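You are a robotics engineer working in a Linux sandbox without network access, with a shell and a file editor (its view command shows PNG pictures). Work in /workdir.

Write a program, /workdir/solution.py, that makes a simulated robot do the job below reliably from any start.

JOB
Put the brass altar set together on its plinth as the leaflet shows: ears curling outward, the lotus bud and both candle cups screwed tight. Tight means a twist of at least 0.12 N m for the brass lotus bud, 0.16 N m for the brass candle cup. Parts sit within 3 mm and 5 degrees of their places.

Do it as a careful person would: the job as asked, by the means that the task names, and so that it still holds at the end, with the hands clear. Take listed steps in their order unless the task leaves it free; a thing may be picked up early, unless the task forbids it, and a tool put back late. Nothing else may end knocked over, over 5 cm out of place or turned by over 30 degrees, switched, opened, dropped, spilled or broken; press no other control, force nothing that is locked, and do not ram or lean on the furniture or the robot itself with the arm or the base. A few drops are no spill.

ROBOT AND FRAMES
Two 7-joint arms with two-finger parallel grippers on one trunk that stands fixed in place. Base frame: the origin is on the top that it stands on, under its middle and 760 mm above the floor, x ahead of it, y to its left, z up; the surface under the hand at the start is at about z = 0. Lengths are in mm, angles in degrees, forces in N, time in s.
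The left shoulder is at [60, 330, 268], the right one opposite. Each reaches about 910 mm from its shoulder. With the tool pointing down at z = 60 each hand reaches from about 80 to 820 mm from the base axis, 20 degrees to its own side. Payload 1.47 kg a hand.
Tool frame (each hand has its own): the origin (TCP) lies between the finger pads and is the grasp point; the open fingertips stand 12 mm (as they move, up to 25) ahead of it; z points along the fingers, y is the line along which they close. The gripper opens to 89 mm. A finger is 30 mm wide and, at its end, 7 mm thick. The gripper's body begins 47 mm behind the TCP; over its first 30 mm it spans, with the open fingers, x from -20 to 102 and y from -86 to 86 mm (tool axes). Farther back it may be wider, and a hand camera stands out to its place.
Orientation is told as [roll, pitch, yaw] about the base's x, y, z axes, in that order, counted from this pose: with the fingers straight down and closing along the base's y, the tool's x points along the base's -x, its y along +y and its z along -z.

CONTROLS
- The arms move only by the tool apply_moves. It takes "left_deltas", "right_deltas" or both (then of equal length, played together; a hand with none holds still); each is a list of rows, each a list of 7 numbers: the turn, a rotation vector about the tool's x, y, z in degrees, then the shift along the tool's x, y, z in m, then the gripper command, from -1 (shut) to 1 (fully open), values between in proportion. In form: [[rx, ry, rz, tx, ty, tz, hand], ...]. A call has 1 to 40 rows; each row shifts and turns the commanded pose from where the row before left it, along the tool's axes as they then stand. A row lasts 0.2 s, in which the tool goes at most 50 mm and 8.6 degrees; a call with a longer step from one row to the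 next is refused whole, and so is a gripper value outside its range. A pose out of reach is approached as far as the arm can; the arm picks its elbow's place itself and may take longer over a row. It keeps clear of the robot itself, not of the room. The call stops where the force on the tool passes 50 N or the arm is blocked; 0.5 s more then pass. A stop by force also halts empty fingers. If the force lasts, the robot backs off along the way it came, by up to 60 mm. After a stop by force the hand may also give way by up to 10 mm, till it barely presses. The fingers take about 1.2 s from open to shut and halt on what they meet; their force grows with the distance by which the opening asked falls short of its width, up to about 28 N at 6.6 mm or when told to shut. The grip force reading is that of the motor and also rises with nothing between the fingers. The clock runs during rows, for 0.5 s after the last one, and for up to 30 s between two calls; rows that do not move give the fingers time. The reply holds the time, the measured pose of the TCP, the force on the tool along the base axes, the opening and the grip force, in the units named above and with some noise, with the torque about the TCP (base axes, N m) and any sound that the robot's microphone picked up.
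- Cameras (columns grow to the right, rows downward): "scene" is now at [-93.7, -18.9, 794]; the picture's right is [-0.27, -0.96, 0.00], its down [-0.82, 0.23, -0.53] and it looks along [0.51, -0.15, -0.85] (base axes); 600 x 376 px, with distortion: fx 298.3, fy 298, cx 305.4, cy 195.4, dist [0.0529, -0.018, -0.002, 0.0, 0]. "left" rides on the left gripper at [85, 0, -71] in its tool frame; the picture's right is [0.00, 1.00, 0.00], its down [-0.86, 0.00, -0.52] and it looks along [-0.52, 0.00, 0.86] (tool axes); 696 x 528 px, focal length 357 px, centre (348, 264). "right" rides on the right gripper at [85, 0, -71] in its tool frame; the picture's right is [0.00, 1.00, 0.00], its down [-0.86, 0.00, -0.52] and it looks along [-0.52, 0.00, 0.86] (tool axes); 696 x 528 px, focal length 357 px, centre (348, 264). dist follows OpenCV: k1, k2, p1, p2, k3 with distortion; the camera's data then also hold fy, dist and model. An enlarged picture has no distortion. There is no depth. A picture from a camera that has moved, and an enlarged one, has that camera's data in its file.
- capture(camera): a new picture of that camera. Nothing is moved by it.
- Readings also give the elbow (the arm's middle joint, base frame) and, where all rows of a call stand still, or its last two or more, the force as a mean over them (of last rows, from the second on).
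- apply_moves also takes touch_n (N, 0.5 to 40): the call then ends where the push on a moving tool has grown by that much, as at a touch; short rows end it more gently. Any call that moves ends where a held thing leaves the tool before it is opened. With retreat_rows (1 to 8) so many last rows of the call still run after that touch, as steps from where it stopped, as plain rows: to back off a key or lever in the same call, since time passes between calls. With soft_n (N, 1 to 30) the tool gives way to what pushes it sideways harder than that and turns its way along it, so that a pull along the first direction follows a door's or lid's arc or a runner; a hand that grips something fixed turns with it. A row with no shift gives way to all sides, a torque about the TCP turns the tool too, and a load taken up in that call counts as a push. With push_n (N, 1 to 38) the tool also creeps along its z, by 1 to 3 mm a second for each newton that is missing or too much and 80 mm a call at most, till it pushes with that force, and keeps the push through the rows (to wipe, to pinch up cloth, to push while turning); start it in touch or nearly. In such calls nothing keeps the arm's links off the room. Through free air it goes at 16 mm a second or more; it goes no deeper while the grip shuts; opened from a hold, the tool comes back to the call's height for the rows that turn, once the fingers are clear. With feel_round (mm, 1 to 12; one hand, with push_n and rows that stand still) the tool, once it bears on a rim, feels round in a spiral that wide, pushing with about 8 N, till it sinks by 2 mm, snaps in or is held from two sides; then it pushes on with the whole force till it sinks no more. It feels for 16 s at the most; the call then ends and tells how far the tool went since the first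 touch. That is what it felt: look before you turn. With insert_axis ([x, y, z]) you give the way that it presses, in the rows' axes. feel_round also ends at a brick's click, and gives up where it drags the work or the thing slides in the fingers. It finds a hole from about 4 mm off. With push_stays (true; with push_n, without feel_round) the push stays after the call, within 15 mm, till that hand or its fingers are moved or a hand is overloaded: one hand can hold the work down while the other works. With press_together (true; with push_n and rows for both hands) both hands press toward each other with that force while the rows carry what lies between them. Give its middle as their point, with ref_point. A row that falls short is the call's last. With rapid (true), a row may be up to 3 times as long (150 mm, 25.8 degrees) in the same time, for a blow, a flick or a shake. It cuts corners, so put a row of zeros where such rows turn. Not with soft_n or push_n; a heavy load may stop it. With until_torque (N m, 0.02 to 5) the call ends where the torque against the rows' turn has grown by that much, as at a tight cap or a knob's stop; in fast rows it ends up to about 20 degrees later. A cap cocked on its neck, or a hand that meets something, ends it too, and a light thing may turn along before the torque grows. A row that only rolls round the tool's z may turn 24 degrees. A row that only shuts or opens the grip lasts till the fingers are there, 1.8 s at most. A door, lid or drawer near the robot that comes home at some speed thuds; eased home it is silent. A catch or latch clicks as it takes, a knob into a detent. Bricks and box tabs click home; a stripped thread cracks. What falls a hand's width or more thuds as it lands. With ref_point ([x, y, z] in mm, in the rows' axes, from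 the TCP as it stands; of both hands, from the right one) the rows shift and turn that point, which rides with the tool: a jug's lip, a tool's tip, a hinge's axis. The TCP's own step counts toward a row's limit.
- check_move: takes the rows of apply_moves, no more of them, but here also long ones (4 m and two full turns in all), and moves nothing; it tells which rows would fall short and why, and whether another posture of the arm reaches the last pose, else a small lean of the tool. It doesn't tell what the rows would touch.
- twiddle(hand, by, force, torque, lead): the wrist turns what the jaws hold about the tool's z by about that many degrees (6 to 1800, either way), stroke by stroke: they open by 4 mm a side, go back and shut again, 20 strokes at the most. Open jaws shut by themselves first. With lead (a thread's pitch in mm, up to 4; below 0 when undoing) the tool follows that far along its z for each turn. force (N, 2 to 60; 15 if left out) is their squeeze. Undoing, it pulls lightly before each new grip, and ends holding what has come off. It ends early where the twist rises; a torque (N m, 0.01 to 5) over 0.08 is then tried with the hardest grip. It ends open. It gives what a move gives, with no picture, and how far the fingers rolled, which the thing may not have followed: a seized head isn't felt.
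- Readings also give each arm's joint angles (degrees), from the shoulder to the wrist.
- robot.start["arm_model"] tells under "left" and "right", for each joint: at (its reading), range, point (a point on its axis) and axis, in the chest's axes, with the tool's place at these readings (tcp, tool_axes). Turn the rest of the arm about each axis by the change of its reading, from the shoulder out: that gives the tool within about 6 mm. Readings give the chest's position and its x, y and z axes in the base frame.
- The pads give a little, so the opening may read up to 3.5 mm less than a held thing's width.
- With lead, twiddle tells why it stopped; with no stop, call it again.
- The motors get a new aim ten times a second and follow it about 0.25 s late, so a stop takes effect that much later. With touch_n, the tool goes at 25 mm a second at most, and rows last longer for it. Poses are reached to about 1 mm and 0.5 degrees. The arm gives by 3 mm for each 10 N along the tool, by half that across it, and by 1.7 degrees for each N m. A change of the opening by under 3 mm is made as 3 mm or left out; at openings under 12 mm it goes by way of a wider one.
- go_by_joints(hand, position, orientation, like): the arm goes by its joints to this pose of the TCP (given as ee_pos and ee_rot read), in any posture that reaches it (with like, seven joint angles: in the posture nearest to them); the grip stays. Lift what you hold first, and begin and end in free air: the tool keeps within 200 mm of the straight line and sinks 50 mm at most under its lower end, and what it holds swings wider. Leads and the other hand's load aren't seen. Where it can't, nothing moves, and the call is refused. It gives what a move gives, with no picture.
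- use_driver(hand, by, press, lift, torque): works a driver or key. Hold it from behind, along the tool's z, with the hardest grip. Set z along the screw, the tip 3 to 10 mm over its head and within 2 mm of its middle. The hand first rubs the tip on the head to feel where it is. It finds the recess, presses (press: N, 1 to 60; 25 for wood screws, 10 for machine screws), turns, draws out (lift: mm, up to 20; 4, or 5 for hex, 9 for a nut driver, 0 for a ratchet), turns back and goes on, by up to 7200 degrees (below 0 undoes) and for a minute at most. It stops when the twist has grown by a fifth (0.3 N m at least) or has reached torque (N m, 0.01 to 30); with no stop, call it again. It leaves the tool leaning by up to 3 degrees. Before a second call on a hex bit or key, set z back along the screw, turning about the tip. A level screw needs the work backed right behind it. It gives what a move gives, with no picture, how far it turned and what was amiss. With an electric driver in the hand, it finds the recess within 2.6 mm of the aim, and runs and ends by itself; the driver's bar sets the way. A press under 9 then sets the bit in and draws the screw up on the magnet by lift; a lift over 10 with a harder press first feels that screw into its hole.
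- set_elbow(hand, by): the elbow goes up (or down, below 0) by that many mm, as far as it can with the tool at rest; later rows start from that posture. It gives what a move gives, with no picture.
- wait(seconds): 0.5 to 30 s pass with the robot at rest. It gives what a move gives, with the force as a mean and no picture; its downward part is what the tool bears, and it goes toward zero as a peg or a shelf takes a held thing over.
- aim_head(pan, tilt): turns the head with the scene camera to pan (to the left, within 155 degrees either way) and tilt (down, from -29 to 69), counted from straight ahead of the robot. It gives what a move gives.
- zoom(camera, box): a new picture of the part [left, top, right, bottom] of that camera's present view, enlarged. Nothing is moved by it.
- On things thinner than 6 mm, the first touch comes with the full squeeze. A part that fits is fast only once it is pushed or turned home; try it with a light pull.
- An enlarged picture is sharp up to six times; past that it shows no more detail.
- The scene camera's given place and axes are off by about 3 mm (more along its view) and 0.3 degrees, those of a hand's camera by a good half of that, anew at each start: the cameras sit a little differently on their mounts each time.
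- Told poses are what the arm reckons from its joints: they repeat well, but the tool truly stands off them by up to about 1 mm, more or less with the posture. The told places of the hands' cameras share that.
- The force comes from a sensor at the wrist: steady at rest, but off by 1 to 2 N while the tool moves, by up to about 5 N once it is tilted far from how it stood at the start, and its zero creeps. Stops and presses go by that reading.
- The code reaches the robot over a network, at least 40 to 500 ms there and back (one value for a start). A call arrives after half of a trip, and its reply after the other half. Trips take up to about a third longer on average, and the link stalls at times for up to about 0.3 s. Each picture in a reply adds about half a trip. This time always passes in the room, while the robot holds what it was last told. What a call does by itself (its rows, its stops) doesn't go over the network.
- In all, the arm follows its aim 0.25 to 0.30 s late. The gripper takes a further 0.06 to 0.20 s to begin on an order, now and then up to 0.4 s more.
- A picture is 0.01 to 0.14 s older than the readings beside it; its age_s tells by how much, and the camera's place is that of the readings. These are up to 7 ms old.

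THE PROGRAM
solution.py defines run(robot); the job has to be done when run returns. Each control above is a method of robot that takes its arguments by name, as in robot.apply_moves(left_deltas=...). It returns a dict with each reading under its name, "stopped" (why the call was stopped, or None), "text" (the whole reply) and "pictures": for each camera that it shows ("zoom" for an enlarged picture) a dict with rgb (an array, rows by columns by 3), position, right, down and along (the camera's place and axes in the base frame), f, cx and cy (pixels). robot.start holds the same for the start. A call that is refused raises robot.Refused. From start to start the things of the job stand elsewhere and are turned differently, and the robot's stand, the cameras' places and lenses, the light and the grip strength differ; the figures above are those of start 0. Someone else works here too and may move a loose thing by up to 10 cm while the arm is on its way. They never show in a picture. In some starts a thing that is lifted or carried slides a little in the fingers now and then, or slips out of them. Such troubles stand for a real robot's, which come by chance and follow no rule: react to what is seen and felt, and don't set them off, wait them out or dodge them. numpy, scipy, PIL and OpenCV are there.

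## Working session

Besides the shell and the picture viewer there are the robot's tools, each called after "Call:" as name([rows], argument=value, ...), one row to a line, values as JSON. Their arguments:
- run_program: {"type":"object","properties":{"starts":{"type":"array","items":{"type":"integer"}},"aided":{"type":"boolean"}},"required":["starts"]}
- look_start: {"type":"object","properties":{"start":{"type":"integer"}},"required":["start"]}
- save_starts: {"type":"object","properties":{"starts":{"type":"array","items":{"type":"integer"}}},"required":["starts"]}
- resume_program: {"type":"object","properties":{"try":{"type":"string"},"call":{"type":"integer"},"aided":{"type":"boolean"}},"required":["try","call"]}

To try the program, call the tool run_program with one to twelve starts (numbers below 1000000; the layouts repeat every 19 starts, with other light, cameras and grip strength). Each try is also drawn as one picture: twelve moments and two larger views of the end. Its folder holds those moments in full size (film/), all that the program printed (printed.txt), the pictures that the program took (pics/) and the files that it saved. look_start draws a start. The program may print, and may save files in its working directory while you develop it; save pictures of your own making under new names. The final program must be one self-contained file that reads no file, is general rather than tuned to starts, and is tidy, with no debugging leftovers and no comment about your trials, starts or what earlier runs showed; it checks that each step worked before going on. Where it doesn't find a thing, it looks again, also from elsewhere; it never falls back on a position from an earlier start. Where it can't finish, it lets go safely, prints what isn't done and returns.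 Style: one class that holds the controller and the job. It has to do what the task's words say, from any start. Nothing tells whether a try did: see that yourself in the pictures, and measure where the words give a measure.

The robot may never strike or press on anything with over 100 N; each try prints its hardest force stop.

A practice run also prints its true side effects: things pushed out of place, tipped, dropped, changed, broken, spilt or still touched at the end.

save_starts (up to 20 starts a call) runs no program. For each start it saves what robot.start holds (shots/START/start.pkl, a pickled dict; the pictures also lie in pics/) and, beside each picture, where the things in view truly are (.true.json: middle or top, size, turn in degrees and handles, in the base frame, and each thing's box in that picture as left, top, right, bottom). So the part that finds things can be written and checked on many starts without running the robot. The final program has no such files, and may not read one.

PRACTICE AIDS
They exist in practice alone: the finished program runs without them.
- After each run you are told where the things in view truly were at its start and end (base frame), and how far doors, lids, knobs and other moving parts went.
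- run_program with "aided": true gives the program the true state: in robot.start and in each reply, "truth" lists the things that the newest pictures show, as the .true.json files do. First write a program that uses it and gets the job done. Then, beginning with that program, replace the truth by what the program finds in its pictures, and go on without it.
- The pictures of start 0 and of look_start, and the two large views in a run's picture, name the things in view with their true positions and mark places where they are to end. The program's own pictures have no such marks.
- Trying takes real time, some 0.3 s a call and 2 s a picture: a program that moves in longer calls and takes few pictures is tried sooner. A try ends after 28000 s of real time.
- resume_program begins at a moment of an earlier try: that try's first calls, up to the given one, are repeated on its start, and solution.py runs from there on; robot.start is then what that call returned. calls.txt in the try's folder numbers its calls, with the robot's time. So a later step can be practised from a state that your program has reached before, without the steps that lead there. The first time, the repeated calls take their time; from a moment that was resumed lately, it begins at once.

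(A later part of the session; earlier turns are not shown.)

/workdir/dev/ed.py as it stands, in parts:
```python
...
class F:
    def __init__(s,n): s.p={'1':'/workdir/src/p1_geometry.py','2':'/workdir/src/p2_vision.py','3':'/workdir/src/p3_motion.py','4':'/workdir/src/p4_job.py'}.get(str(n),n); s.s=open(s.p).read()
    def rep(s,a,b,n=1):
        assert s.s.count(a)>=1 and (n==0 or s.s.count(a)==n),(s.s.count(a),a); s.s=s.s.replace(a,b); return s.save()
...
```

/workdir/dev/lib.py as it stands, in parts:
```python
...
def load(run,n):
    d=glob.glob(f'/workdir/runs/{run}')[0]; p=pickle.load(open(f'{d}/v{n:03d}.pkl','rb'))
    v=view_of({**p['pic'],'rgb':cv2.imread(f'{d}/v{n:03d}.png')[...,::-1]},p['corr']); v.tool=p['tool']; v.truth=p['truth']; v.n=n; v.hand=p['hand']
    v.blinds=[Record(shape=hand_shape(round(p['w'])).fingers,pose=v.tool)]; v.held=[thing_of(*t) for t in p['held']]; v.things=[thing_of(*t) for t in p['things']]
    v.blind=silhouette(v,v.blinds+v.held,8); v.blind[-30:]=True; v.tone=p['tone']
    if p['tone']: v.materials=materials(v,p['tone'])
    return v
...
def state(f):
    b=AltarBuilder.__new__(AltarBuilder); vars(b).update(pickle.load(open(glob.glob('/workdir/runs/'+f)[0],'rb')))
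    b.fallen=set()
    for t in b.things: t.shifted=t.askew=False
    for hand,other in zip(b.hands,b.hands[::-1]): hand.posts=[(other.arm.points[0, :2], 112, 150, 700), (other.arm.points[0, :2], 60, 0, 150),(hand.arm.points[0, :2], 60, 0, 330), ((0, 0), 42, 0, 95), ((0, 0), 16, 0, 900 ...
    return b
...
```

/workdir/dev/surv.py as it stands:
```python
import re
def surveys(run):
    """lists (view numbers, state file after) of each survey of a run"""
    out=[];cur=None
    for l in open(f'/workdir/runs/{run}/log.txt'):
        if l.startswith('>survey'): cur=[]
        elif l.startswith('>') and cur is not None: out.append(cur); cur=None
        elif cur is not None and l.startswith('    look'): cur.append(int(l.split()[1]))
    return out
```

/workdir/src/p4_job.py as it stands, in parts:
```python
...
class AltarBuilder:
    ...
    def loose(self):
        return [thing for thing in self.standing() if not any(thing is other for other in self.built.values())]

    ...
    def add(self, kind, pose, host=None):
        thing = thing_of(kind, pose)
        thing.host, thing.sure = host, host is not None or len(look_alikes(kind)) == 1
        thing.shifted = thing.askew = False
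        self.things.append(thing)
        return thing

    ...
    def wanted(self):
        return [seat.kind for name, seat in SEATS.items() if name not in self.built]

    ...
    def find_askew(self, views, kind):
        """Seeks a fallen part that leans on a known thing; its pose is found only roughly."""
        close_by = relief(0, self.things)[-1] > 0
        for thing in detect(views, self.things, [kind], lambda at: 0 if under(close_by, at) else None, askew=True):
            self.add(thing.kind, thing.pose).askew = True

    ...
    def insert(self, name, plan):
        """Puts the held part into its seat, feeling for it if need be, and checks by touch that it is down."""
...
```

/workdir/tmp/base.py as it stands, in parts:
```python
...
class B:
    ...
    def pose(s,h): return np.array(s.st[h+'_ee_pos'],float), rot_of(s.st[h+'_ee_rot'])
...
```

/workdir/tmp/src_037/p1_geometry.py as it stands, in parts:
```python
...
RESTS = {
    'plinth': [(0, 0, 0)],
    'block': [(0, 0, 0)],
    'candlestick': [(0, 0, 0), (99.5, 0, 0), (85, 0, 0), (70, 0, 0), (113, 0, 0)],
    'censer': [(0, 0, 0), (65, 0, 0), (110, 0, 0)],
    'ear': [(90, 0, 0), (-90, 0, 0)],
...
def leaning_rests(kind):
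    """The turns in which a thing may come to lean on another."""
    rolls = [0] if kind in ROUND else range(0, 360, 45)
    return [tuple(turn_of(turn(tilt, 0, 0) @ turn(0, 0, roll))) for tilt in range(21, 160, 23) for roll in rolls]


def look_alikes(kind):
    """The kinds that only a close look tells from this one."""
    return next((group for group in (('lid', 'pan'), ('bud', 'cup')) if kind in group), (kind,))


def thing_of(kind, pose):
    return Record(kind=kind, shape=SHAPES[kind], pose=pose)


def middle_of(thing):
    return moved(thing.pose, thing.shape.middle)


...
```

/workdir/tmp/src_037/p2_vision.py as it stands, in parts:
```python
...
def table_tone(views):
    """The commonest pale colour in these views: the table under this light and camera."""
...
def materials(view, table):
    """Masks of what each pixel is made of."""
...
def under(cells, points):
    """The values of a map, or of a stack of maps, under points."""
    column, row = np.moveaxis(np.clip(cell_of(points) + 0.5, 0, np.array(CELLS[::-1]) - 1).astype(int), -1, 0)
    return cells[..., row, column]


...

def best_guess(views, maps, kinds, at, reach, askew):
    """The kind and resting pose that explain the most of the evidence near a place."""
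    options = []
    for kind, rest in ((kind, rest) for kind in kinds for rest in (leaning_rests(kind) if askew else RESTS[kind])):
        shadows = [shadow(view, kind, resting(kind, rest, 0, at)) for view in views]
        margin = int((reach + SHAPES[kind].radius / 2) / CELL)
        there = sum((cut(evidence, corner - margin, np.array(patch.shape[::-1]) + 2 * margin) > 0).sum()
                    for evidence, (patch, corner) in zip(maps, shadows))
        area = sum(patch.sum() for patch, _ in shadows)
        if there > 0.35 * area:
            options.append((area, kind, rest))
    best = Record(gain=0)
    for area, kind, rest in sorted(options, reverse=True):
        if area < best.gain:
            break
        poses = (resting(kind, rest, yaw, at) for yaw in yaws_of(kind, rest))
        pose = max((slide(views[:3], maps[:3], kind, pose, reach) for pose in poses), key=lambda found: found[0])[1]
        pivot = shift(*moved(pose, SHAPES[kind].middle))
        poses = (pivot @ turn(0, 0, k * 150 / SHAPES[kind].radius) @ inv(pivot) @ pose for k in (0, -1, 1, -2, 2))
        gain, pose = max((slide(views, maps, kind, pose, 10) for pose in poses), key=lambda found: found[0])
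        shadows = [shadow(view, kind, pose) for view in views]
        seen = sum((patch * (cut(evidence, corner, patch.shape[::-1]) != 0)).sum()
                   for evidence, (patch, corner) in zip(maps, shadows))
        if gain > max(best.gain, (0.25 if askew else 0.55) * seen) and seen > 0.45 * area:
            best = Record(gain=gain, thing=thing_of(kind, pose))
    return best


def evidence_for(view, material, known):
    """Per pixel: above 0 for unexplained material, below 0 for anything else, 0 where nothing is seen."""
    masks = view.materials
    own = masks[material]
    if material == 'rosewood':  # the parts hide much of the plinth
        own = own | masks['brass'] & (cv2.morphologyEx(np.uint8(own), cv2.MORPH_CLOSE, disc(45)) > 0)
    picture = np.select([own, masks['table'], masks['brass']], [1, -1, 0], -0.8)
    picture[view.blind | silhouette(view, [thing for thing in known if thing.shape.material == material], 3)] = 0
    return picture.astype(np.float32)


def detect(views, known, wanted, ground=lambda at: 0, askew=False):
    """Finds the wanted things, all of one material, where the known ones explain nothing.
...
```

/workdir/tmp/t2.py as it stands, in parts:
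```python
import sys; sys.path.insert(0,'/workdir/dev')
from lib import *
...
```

View /workdir/tmp/a.png

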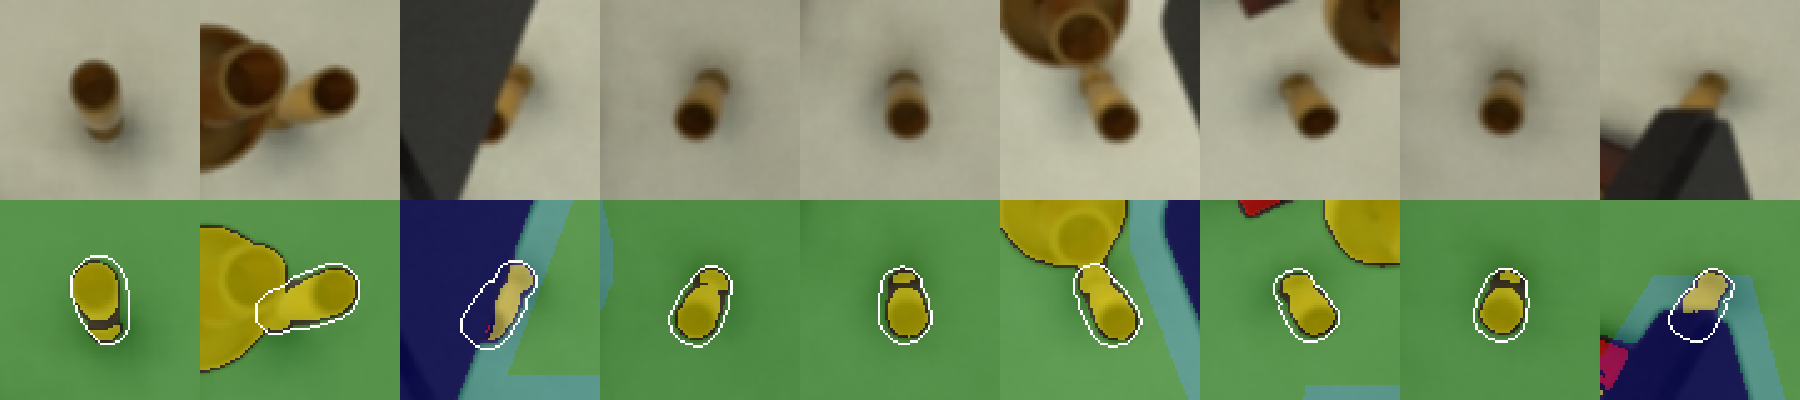

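```bash
cd /workdir && python3 - <<'E'
import sys; sys.path.insert(0,'dev')
from ed import F
f=F(2)
f.rep('''def best_guess(views, maps, kinds, at, reach, askew):
    """The kind and resting pose that explain the most of the evidence near a place."""
    options = []
    for kind, rest in ((kind, rest) for kind in kinds for rest in (leaning_rests(kind) if askew else RESTS[kind])):
''','''def best_guess(views, maps, kinds, at, reach, rests, least):
    """The kind and resting pose that explain the most of the evidence near a place."""
    options = []
    for kind, rest in ((kind, rest) for kind in kinds for rest in rests(kind)):
''')
f.rep("(0.25 if askew else 0.55) * seen)","least * seen)")
f.rep('''def detect(views, known, wanted, ground=lambda at: 0, askew=False):
    """Finds the wanted things, all of one material, where the known ones explain nothing.

    ground gives the height on which a thing would rest at a place, or None where none is sought.
    """
''','''def detect(views, known, wanted, least=0.55, ground=lambda at: 0, rests=RESTS.get):
    """Finds the wanted things, all of one material, where the known ones explain nothing.

    least is the mean evidence that a silhouette must cover; ground gives the height on which a thing
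    would rest at a place, or None where none is sought; rests gives the turns to try for a kind.
    """
''')
f.rep("size / 2 + 12, askew)","size / 2 + 12, rests, least)")
f=F(4)
f.rep('''        wanted = self.wanted()
        for block in''','''        for block in''')
f.rep('''                if shares[i] > 0.3 and 'ear' in wanted:
                    wanted.remove('ear')
                    self.add('ear', ears[i].pose, block)
        for thing in detect(views, self.things, wanted, self.level_at):
            self.add(thing.kind, thing.pose)
        for kind in sorted(self.fallen):
            alike = look_alikes(kind)
            if sum(thing.kind in alike for thing in self.loose()) < sum(other in alike for other in wanted):
                self.find_askew(views, kind)
''','''                if shares[i] > 0.3 and 'ear' in self.missing():
                    self.add('ear', ears[i].pose, block)
        for least in 0.55, 0.3:  # polished brass may mirror the table over much of a small part
            for thing in detect(views, self.things, self.missing(), least, self.level_at):
                self.add(thing.kind, thing.pose)
            for kind in sorted(self.fallen.intersection(self.missing())):
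                self.find_askew(views, kind)
''')
f.rep('''    def find_things(self, views):''','''    def missing(self):
        """The wanted kinds for which no loose thing of their look is known."""
        kinds = sorted(self.wanted(), key=lambda kind: kind in self.fallen)
        for thing in self.loose():
            alike = [kind for kind in kinds if kind in look_alikes(thing.kind)]
            if alike:
                kinds.remove(alike[0])
        return kinds

    def find_things(self, views):''')
f.rep("detect(views, self.things, [kind], lambda at: 0 if under(close_by, at) else None, askew=True)","detect(views, self.things, [kind], 0.25, lambda at: 0 if under(near, at) else None, leaning_rests)")
f.rep("close_by = relief","near = relief")
E
cat > tmp/t3.py <<'E'
import sys; sys.path.insert(0,'/workdir/dev')
import lib; from lib import *
from surv import surveys
src=open('/workdir/src/p2_vision.py').read(); a=src.index('def best_guess'); b=src.index('def evidence_for')
exec(src[a:b].replace("best = Record(gain=gain, thing=thing_of(kind, pose))","best = Record(gain=gain, thing=thing_of(kind, pose)); best.thing.pose[3,3]=1; RAT[tuple(pose[:2,3].round(3))]=gain/seen"),vars(lib)); lib.RAT={}
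for run in sys.argv[1:]:
    fs=sorted(glob.glob(f'/workdir/runs/{run}/survey_*.pkl'),key=lambda f:int(f.split('_')[-1][:-4]))
    for f,ns in list(zip(fs,surveys(run)))[:4]:
        b=state(f.split('runs/')[1]); V=[load(run,n) for n in ns]
        for h in b.hands:
            own=[v for v in V if v.hand==h.name]; tone=h.tone or table_tone(own[:6])
            for v in own: v.hand=h; v.tone=tone; v.materials=materials(v,tone)
        t=time.time(); b.find_things(V)
        print(run,len(ns),round(time.time()-t),[(x.kind[:6],*middle_of(x)[:2].round().astype(int).tolist(),round(float(lib.RAT.get(tuple(x.pose[:2,3].round(3)),0)),2)) for x in b.loose() if not x.host and lib.RAT.get(tuple(x.pose[:2,3].round(3)),0)<.72],b.missing())
E
python3 tmp/t3.py 037_start100 037_start98 037_start90 037_start91 035_start89
```

```text
037_start100 11 21 [('candle', 48, -104, 0.6), ('cup', 252, -380, 0.65), ('cup', 184, -300, 0.62), ('bud', 136, -190, 0.61)] []
037_start100 10 5 [('cup', 252, -378, 0.65), ('cup', 184, -300, 0.63), ('bud', 258, 98, 0.61)] []
037_start100 14 5 [('cup', 352, -304, 0.38)] []
037_start100 11 5 [('cup', 350, -304, 0.37)] []
037_start98 11 19 [('candle', 198, -370, 0.66), ('candle', 112, -426, 0.61), ('cup', 418, -564, 0.62), ('bud', 252, -432, 0.6)] []
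037_start98 10 4 [('cup', 554, -372, 0.67), ('cup', 416, -566, 0.63)] []
037_start90 11 21 [('cup', 468, -364, 0.7), ('cup', 498, -484, 0.65)] []
037_start90 10 7 [('cup', 468, -362, 0.7), ('cup', 498, -484, 0.63)] []
037_start90 14 6 [('cup', 468, -362, 0.66), ('cup', 498, -482, 0.64)] []
037_start91 11 20 [('cup', 600, -484, 0.69), ('cup', 232, -322, 0.58), ('bud', 328, -478, 0.7)] []
037_start91 10 5 [('cup', 600, -484, 0.66), ('cup', 230, -320, 0.59), ('bud', 398, -568, 0.67)] []
035_start89 11 17 [('cup', 588, -454, 0.66), ('cup', 332, -384, 0.63), ('bud', 194, -490, 0.62)] []
035_start89 10 4 [('cup', 588, -456, 0.68), ('cup', 334, -386, 0.66), ('bud', 192, -490, 0.61)] []
035_start89 14 8 [('pan', -258, -220, 0.64), ('cup', 588, -456, 0.64), ('cup', 334, -386, 0.61)] ['candlestick']
035_start89 11 10 [('cup', 590, -456, 0.65)] ['candlestick', 'pan']
```

```bash
cd /workdir && ls src dev && wc -l src/*.py && cat build.sh && cat src/p1_geometry.py
```

```text
dev:
at.sh
bias.py
bias2.py
brief.sh
col.py
col2.py
dim.pkl
drops.py
e.py
ed.py
elbow.py
exp.py
faults.py
fitdim.py
heldset.py
hm.py
key.sh
left.py
lib.py
mc.py
plan1.py
press.py
prof.py
r2.py
r3.py
rect.py
resume.py
show.sh
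st.sh
sum.py
surv.py
t.py
t1.py
t2.py
t3.py
t4.py
tail.py
vis0.py

src:
p1_geometry.py
p2_vision.py
p3_motion.py
p4_job.py
  214 src/p1_geometry.py
  430 src/p2_vision.py
  110 src/p3_motion.py
  995 src/p4_job.py
 1749 total
#!/bin/sh
cd /workdir; cat src/p1_geometry.py src/p2_vision.py src/p3_motion.py src/p4_job.py > solution.py
for t in "$@"; do cat dev/$t.py >> solution.py; done
python3 -c "import solution" && wc -l solution.py
"""Puts the brass altar set together on its plinth, in the order of the leaflet.

Every thing is modelled as a union of convex pieces. The hand cameras find the things by
their silhouettes and measure them by their edges. Lengths are in mm, angles in degrees,
forces in N; poses are 4 x 4 matrices in the base frame.
"""
from contextlib import suppress
from functools import lru_cache
from itertools import product
from types import SimpleNamespace as Record

import cv2
import numpy as np
from numpy.linalg import inv, norm
from scipy import ndimage
from scipy.spatial import ConvexHull
from scipy.spatial.transform import Rotation


# ---------------------------------------------------------------- poses

def shift(x, y, z):
    pose = np.eye(4)
    pose[:3, 3] = x, y, z
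    return pose


def turn(x, y, z):
    """The pose that turns by a rotation vector."""
    pose = np.eye(4)
    pose[:3, :3] = cv2.Rodrigues(np.radians([x, y, z]))[0]
    return pose


def twist(six):
    return shift(*six[:3]) @ turn(*six[3:])


def turn_of(pose):
    return Rotation.from_matrix(pose[..., :3, :3]).as_rotvec(degrees=True)


def moved(pose, points):
    return np.asarray(points, float) @ pose[:3, :3].T + pose[:3, 3]


def raised(pose, by):
    return shift(0, 0, by) @ pose


def unit(vectors):
    return vectors / np.maximum(norm(vectors, axis=-1, keepdims=True), 1e-9)


def heading(vector):
    return np.degrees(np.arctan2(vector[..., 1], vector[..., 0]))


def tilt_of(pose):
    return np.degrees(np.arccos(np.clip(pose[2, 2], -1, 1)))


def tool_pose(at, yaw, lean=0):
    """Fingers down, the camera looking toward yaw; a lean points the fingers that way too."""
    return shift(*at) @ turn(0, 0, yaw) @ turn(0, 180 - lean, 0)


# ---------------------------------------------------------------- shapes

def ring(radius, z, x=0):
    angle = np.linspace(0, 2 * np.pi, 40, endpoint=False)
    return np.c_[x + radius * np.cos(angle), radius * np.sin(angle), np.full(len(angle), z)]


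def oblong(half_x, half_y, z, x=0):
    return np.array([(x + a * half_x, b * half_y, z) for a, b in ((1, 1), (-1, 1), (-1, -1), (1, -1))], float)


def lathe(*profile):
    return [np.vstack([ring(*a), ring(*b)]) for a, b in zip(profile, profile[1:]) if b[1] > a[1]]


def box(x, y, z):
    return [np.array(list(product(x, y, z)), float)]


def plate(half, *outline):
    return [np.array([(x, y, z) for x, z in outline for y in (-half, half)], float)]


def solid(material, pieces, rims=()):
    """A union of convex pieces; rims are the edges of dark hollows in its upper faces."""
    planes = [np.unique(ConvexHull(piece).equations.round(5), axis=0) for piece in pieces]
    points = np.vstack(pieces)
    middle = (points.min(0) + points.max(0)) / 2
    return Record(material=material, pieces=pieces, rims=rims, points=points, middle=middle,
                  radius=norm(points - middle, axis=1).max(), planes=np.vstack(planes),
                  first_planes=np.cumsum([0] + [len(p) for p in planes[:-1]]))


SHAPES = {
    'plinth': solid('rosewood', box((-165, 165), (-50, 50), (0, 32)),
                    [ring(28.9, 32, -120), ring(28.9, 32, 120), oblong(28.9, 22.9, 32)]),
    'block': solid('wood', box((-60, 60), (-25, 25), (0, 22))),
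    'candlestick': solid('brass', lathe(
        (28, 0), (28, 10.7), (17.8, 19), (10, 28), (8, 46.6), (15, 54.6), (15, 64.4), (8, 73), (8, 96.9),
        (12, 101.7), (12, 105.8), (2.9, 105.8), (2.9, 122.8))),
    'censer': solid('brass', lathe(
        (19, 10), (17, 17), (31, 30), (42.3, 40.3), (46, 50.6), (43.55, 62.9), (29.2, 76.1), (29.25, 92.7))
        + box((-28.1, 28.1), (-22.1, 22.1), (0, 10)) + box((-64.9, 64.9), (-6.75, 6.75), (45.3, 64.9)),
        [oblong(5.6, 3.6, 64.9, -56.6), oblong(5.6, 3.6, 64.9, 56.6)]),
    'ear': solid('brass', plate(3, (-4.5, 1.2), (4.5, 1.2), (5, 2.5), (5, 16), (-5, 16), (-5, 2.5))
                 + plate(3, (-6.9, 16), (6.9, 16), (6.9, 46.5), (-4.6, 53))
                 + plate(3, (-4.6, 53), (6.9, 46.5), (16, 61.8), (8.5, 72.7))
                 + plate(3, (8.5, 72.7), (16, 61.8), (27.5, 63), (29.3, 68.5), (28.5, 72), (21, 76.2), (17, 76.2))),
    'lid': solid('brass', lathe(
        (23.9, 0), (24.6, 6.6), (29.1, 6.6), (29.1, 15.8), (26.55, 23.2), (19.8, 29.4), (11, 33.2), (2.9, 34),
        (2.7, 44.5))),
    'bud': solid('brass', lathe((10, 0), (9.9, 3), (8.5, 6), (12.45, 12.9), (12.45, 23.1), (7.9, 32.2), (1, 39.1))),
    'pan': solid('brass', lathe((14, 0), (29.15, 4.2), (29.15, 15))),
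    'cup': solid('brass', lathe((11, 0), (11, 4), (8, 8.2), (9, 15.1), (13, 20), (13, 40.1)), [ring(10.5, 40.1)]),
}

# The turns in which a thing can rest on a level top; a candlestick may also be propped on something.
RESTS = {
    'plinth': [(0, 0, 0)],
    'block': [(0, 0, 0)],
    'candlestick': [(0, 0, 0), (99.5, 0, 0), (85, 0, 0), (70, 0, 0), (113, 0, 0)],
    'censer': [(0, 0, 0), (65, 0, 0), (110, 0, 0)],
    'ear': [(90, 0, 0), (-90, 0, 0)],
    'lid': [(0, 0, 0), (137, 0, 0)],
    'bud': [(0, 0, 0), (90, 0, 0)],
    'pan': [(0, 0, 0), (180, 0, 0)],
    'cup': [(0, 0, 0), (83, 0, 0), (180, 0, 0)],
}
ROUND = ('candlestick', 'lid', 'bud', 'pan', 'cup')


def leaning_rests(kind):
    """The turns in which a thing may come to lean on another."""
    rolls = [0] if kind in ROUND else range(0, 360, 45)
    return [tuple(turn_of(turn(tilt, 0, 0) @ turn(0, 0, roll))) for tilt in range(21, 160, 23) for roll in rolls]


def look_alikes(kind):
    """The kinds that only a close look tells from this one."""
    return next((group for group in (('lid', 'pan'), ('bud', 'cup')) if kind in group), (kind,))


def thing_of(kind, pose):
    return Record(kind=kind, shape=SHAPES[kind], pose=pose)


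def middle_of(thing):
    return moved(thing.pose, thing.shape.middle)


def lies_flat(thing):
    return thing.kind == 'ear' and abs(thing.pose[2, 1]) > 0.9


def resting(kind, rest, yaw, at):
    """The pose of a thing that rests on the level at[2] with its middle over at."""
    shape = SHAPES[kind]
    pose = turn(0, 0, yaw) @ turn(*rest) @ shift(*-shape.middle)
    return shift(at[0], at[1], at[2] - moved(pose, shape.points)[:, 2].min()) @ pose


def fingertip(opening):
    """How far the fingertips stand ahead of the TCP; they swing on links."""
    return np.sqrt(55 ** 2 - (opening / 2 - 9) ** 2) - 29.5


@lru_cache(maxsize=None)
def hand_shape(opening):
    """The gripper with its camera, in the tool frame."""
    half, tip = opening / 2, fingertip(opening)
    elbow_y, elbow_z = np.interp(opening, (0, 25, 89), (54, 65, 87)), np.interp(opening, (0, 25, 89), (-39, -43, -66))
    link = [(x, y, z) for x in (-8, 8) for y, z in (
        (half + 16, tip - 42), (half + 12, tip - 53), (elbow_y, elbow_z + 2), (elbow_y - 8, elbow_z - 14))]
    strut = [(x, y, z) for x in (-15, 15) for y, z in (
        (half + 5, tip - 42), (half + 18, tip - 42), (13, -76), (27, -76))]
    finger = (box((-16, 16), (half, half + 6.5), (tip - 42, tip - 1))
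              + box((-9, 9), (half + 6, half + 14), (tip - 46, tip - 7)) + [np.array(link), np.array(strut)])
    body = (box((-26, 26), (-52, 52), (-100, -47)) + box((-38, 38), (-50, 50), (-185, -100))
            + box((-56, -26), (-18, 18), (-120, -81)) + box((38, 80), (-6, 6), (-125, -88))
            + box((74, 112), (-14, 14), (-98, -60)) + lathe((46, -295), (46, -185)))
    fingers = finger + [piece * (1, -1, 1) for piece in finger]
    return Record(fingers=solid('hand', fingers), skin=np.vstack([skin_of(piece) for piece in fingers + body]))


def skin_of(piece):
    """Points along the lines between the corners of a convex piece."""
    spacing = max(7, np.ptp(piece, axis=0).min() / 4)
    lines = [np.linspace(a, b, int(norm(a - b) / spacing) + 2) for i, a in enumerate(piece) for b in piece[:i]]
    points = np.vstack([piece] + lines)
    first = np.unique((points / spacing).round(), axis=0, return_index=True)[1]
    return np.vstack([piece, points[first]])


def first_hit(thing, eye, points):
    """Where the rays from eye through points first meet a thing: 1 at the point, inf for a miss."""
    local = inv(thing.pose)
    eye, shape = moved(local, eye), thing.shape
    rays = moved(local, points) - eye
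    hits = np.full(len(rays), np.inf)
    near = norm(np.cross(unit(rays), shape.middle - eye), axis=1) < shape.radius
    if near.any():
        slope = rays[near] @ shape.planes[:, :3].T + 1e-12
        at = -(shape.planes[:, :3] @ eye + shape.planes[:, 3]) / slope
        enter = np.maximum.reduceat(np.where(slope < 0, at, 0), shape.first_planes, axis=1)
        leave = np.minimum.reduceat(np.where(slope > 0, at, np.inf), shape.first_planes, axis=1)
        hits[near] = np.where(enter < leave, enter, np.inf).min(1)
    return hits
```

```bash
cd /workdir && cat src/p3_motion.py
```

```text
# ---------------------------------------------------------------- reach and clearance

MARGINS = (2, 7, 14, 26)


def arm_of(model, chest):
    home = shift(*np.add(model['tcp'], chest))
    home[:3, :3] = Rotation.from_matrix(np.transpose(model['tool_axes'])).as_matrix()
    low, high = np.transpose(model['range'])
    low[3] = 28  # the elbow is straight about here
    low[6], high[6] = -185, 185  # the arm makes up the last degrees of roll with its elbow
    axes = unit(np.array(model['axis']))
    return Record(at=np.array(model['at']), low=low, high=high, home=home, points=np.add(model['point'], chest),
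                  axes=axes, roll_sign=np.sign(axes[6] @ home[:3, 2]))


def forward(arm, joints):
    """For rows of joint angles: the tool's poses, and the place and axis of each joint."""
    poses, points, axes = np.tile(np.eye(4), (len(joints), 1, 1)), [], []
    for point, axis, angles in zip(arm.points, arm.axes, (joints - arm.at).T):
        points.append(poses[:, :3, :3] @ point + poses[:, :3, 3])
        axes.append(poses[:, :3, :3] @ axis)
        step = np.tile(np.eye(4), (len(joints), 1, 1))
        step[:, :3, :3] = Rotation.from_rotvec(angles[:, None] * axis, degrees=True).as_matrix()
        step[:, :3, 3] = point - step[:, :3, :3] @ point
        poses = poses @ step
    return poses @ arm.home, np.stack(points, 1), np.stack(axes, 1)


def arm_chain(arm, joints):
    """The arm from the table to its wrist, as a chain of balls."""
    points = forward(arm, np.array([joints]))[1][0]
    return np.c_[[points[0] * (1, 1, 0.2), *points[1:6]], (50, 92, 65, 65, 50, 50)]


def solve(arm, poses):
    """Joint angles with the elbow up for tool poses, and whether each pose is met."""
    poses = np.asarray(poses)
    joints = np.tile([0.0, 0, 0, 100, 0, 80, 0], (len(poses), 1))
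    joints[:, 0] = heading(poses[:, :3, 3] - arm.points[0]) * arm.axes[0, 2]
    roll = inv(forward(arm, joints)[0]) @ poses
    joints[:, 6] = heading(roll[:, :2, 0] + roll[:, 1::-1, 1] * (1, -1)) * arm.roll_sign
    for _ in range(16):
        reached, points, axes = forward(arm, joints)
        miss = np.c_[(poses - reached)[:, :3, 3] / 300, np.radians(turn_of(poses @ inv(reached)))]
        slopes = np.dstack([np.cross(axes, reached[:, None, :3, 3] - points) / 300, axes])
        damped = slopes.transpose(0, 2, 1) @ slopes + 1e-4 * np.eye(6)
        step = np.degrees(slopes @ np.linalg.solve(damped, miss[..., None]))[..., 0]
        joints += step / np.maximum(1, abs(step).max(1, keepdims=True) / 20)
    joints[:, 6] = (joints[:, 6] + 180) % 360 - 180
    return joints, norm(miss, axis=1) < 0.002


def strain(arm, poses):
    """A cost that grows toward the joints' limits and a straight wrist; infinite out of reach."""
    joints, met = solve(arm, poses)
    room = np.minimum(joints - arm.low, arm.high - joints)
    straight_wrist = np.clip(30 - joints[:, 5], 0, 30) * norm(np.asarray(poses)[:, :2, 2], axis=1) / 2
    cost = (np.maximum(30 - room, 0) ** 2).sum(1) / 60 + np.maximum(50 - room[:, 6], 0) / 10 + straight_wrist
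    return np.where(met & (room.min(1) > 4) & (abs(joints[:, 4] + joints[:, 6]) < 185), cost, np.inf)


def relief(heights, things):
    """Maps of how high things stand, widened by each of the margins."""
    known = np.zeros(CELLS, np.float32)
    pieces = [moved(thing.pose, piece) for thing in things for piece in thing.shape.pieces]
    for piece in sorted(pieces, key=lambda p: p[:, 2].max()):
        fill(known, cell_of(piece), piece[:, 2].max())
    known = np.maximum(known, heights)
    return np.array([cv2.dilate(known + np.float32(margin / 2) * (known > 0), disc(int(margin / CELL) - 1))
                     for margin in MARGINS])


def swept(poses, points):
    """Points that ride with the tool, at each of its poses."""
    poses = np.asarray(poses, np.float32)
    return points.astype(np.float32) @ poses[:, :3, :3].transpose(0, 2, 1) + poses[:, None, :3, 3]


def intrusion(maps, points):
    """For each map and each row of points, how deep the deepest lies under the map."""
    return (under(maps, points) - points[..., 2]).max(-1)


def crowding(maps, posts, points):
    """A cost that grows as rows of points come near things or the robot's own posts."""
    depths = intrusion(maps, points)
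    cost = (30, 10, 4, 1.5) @ (depths > 0) + 5 * np.maximum(depths[0], 0)
    for at, radius, low, high in posts:
        level_with = (points[..., 2] > low) & (points[..., 2] < high)
        gap = np.where(level_with, norm(points[..., :2] - at, axis=-1), np.inf).min(-1) - radius
        cost += np.where(gap < 8, np.inf, np.maximum(50 - gap, 0) / 3)
    return np.where(points[..., 2].min(-1) < 0.5, np.inf, cost)


def swing(arm, joints, start, goal):
    """Poses on an arc round the shoulder from start to goal, along which the wrist never rolls past its ends."""
    roll, ends = 180 - (joints[4] + joints[6]) * arm.axes[0, 2], []
    for pose, slack in (start, 180), (goal, 15):
        out = pose[:3, 3] - arm.points[0]
        lean = unit(np.cross((0, 0, -1), pose[:3, 2])) * (180 - tilt_of(pose))
        rolls = (heading((turn(*-lean) @ pose)[:3, 1]) - 90 - heading(out)) % 360 + np.array([-360, 0, 360])
        roll = min(rolls[abs(rolls - 180) < 180 + slack], key=lambda other: abs(other - roll))
        ends.append([heading(out), norm(out[:2]), out[2], roll, *lean @ turn(0, 0, heading(out))[:3, :3]])
    count = int(max(abs(np.subtract(*ends)) / (3, 25, 25, 7, 7, 7, 7))) + 2
    return np.array([shift(*arm.points[0]) @ turn(0, 0, azimuth) @ shift(radius, 0, z)
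                     @ turn(*lean) @ tool_pose((0, 0, 0), yaw)
                     for azimuth, radius, z, yaw, *lean in np.linspace(*ends, count)])
```

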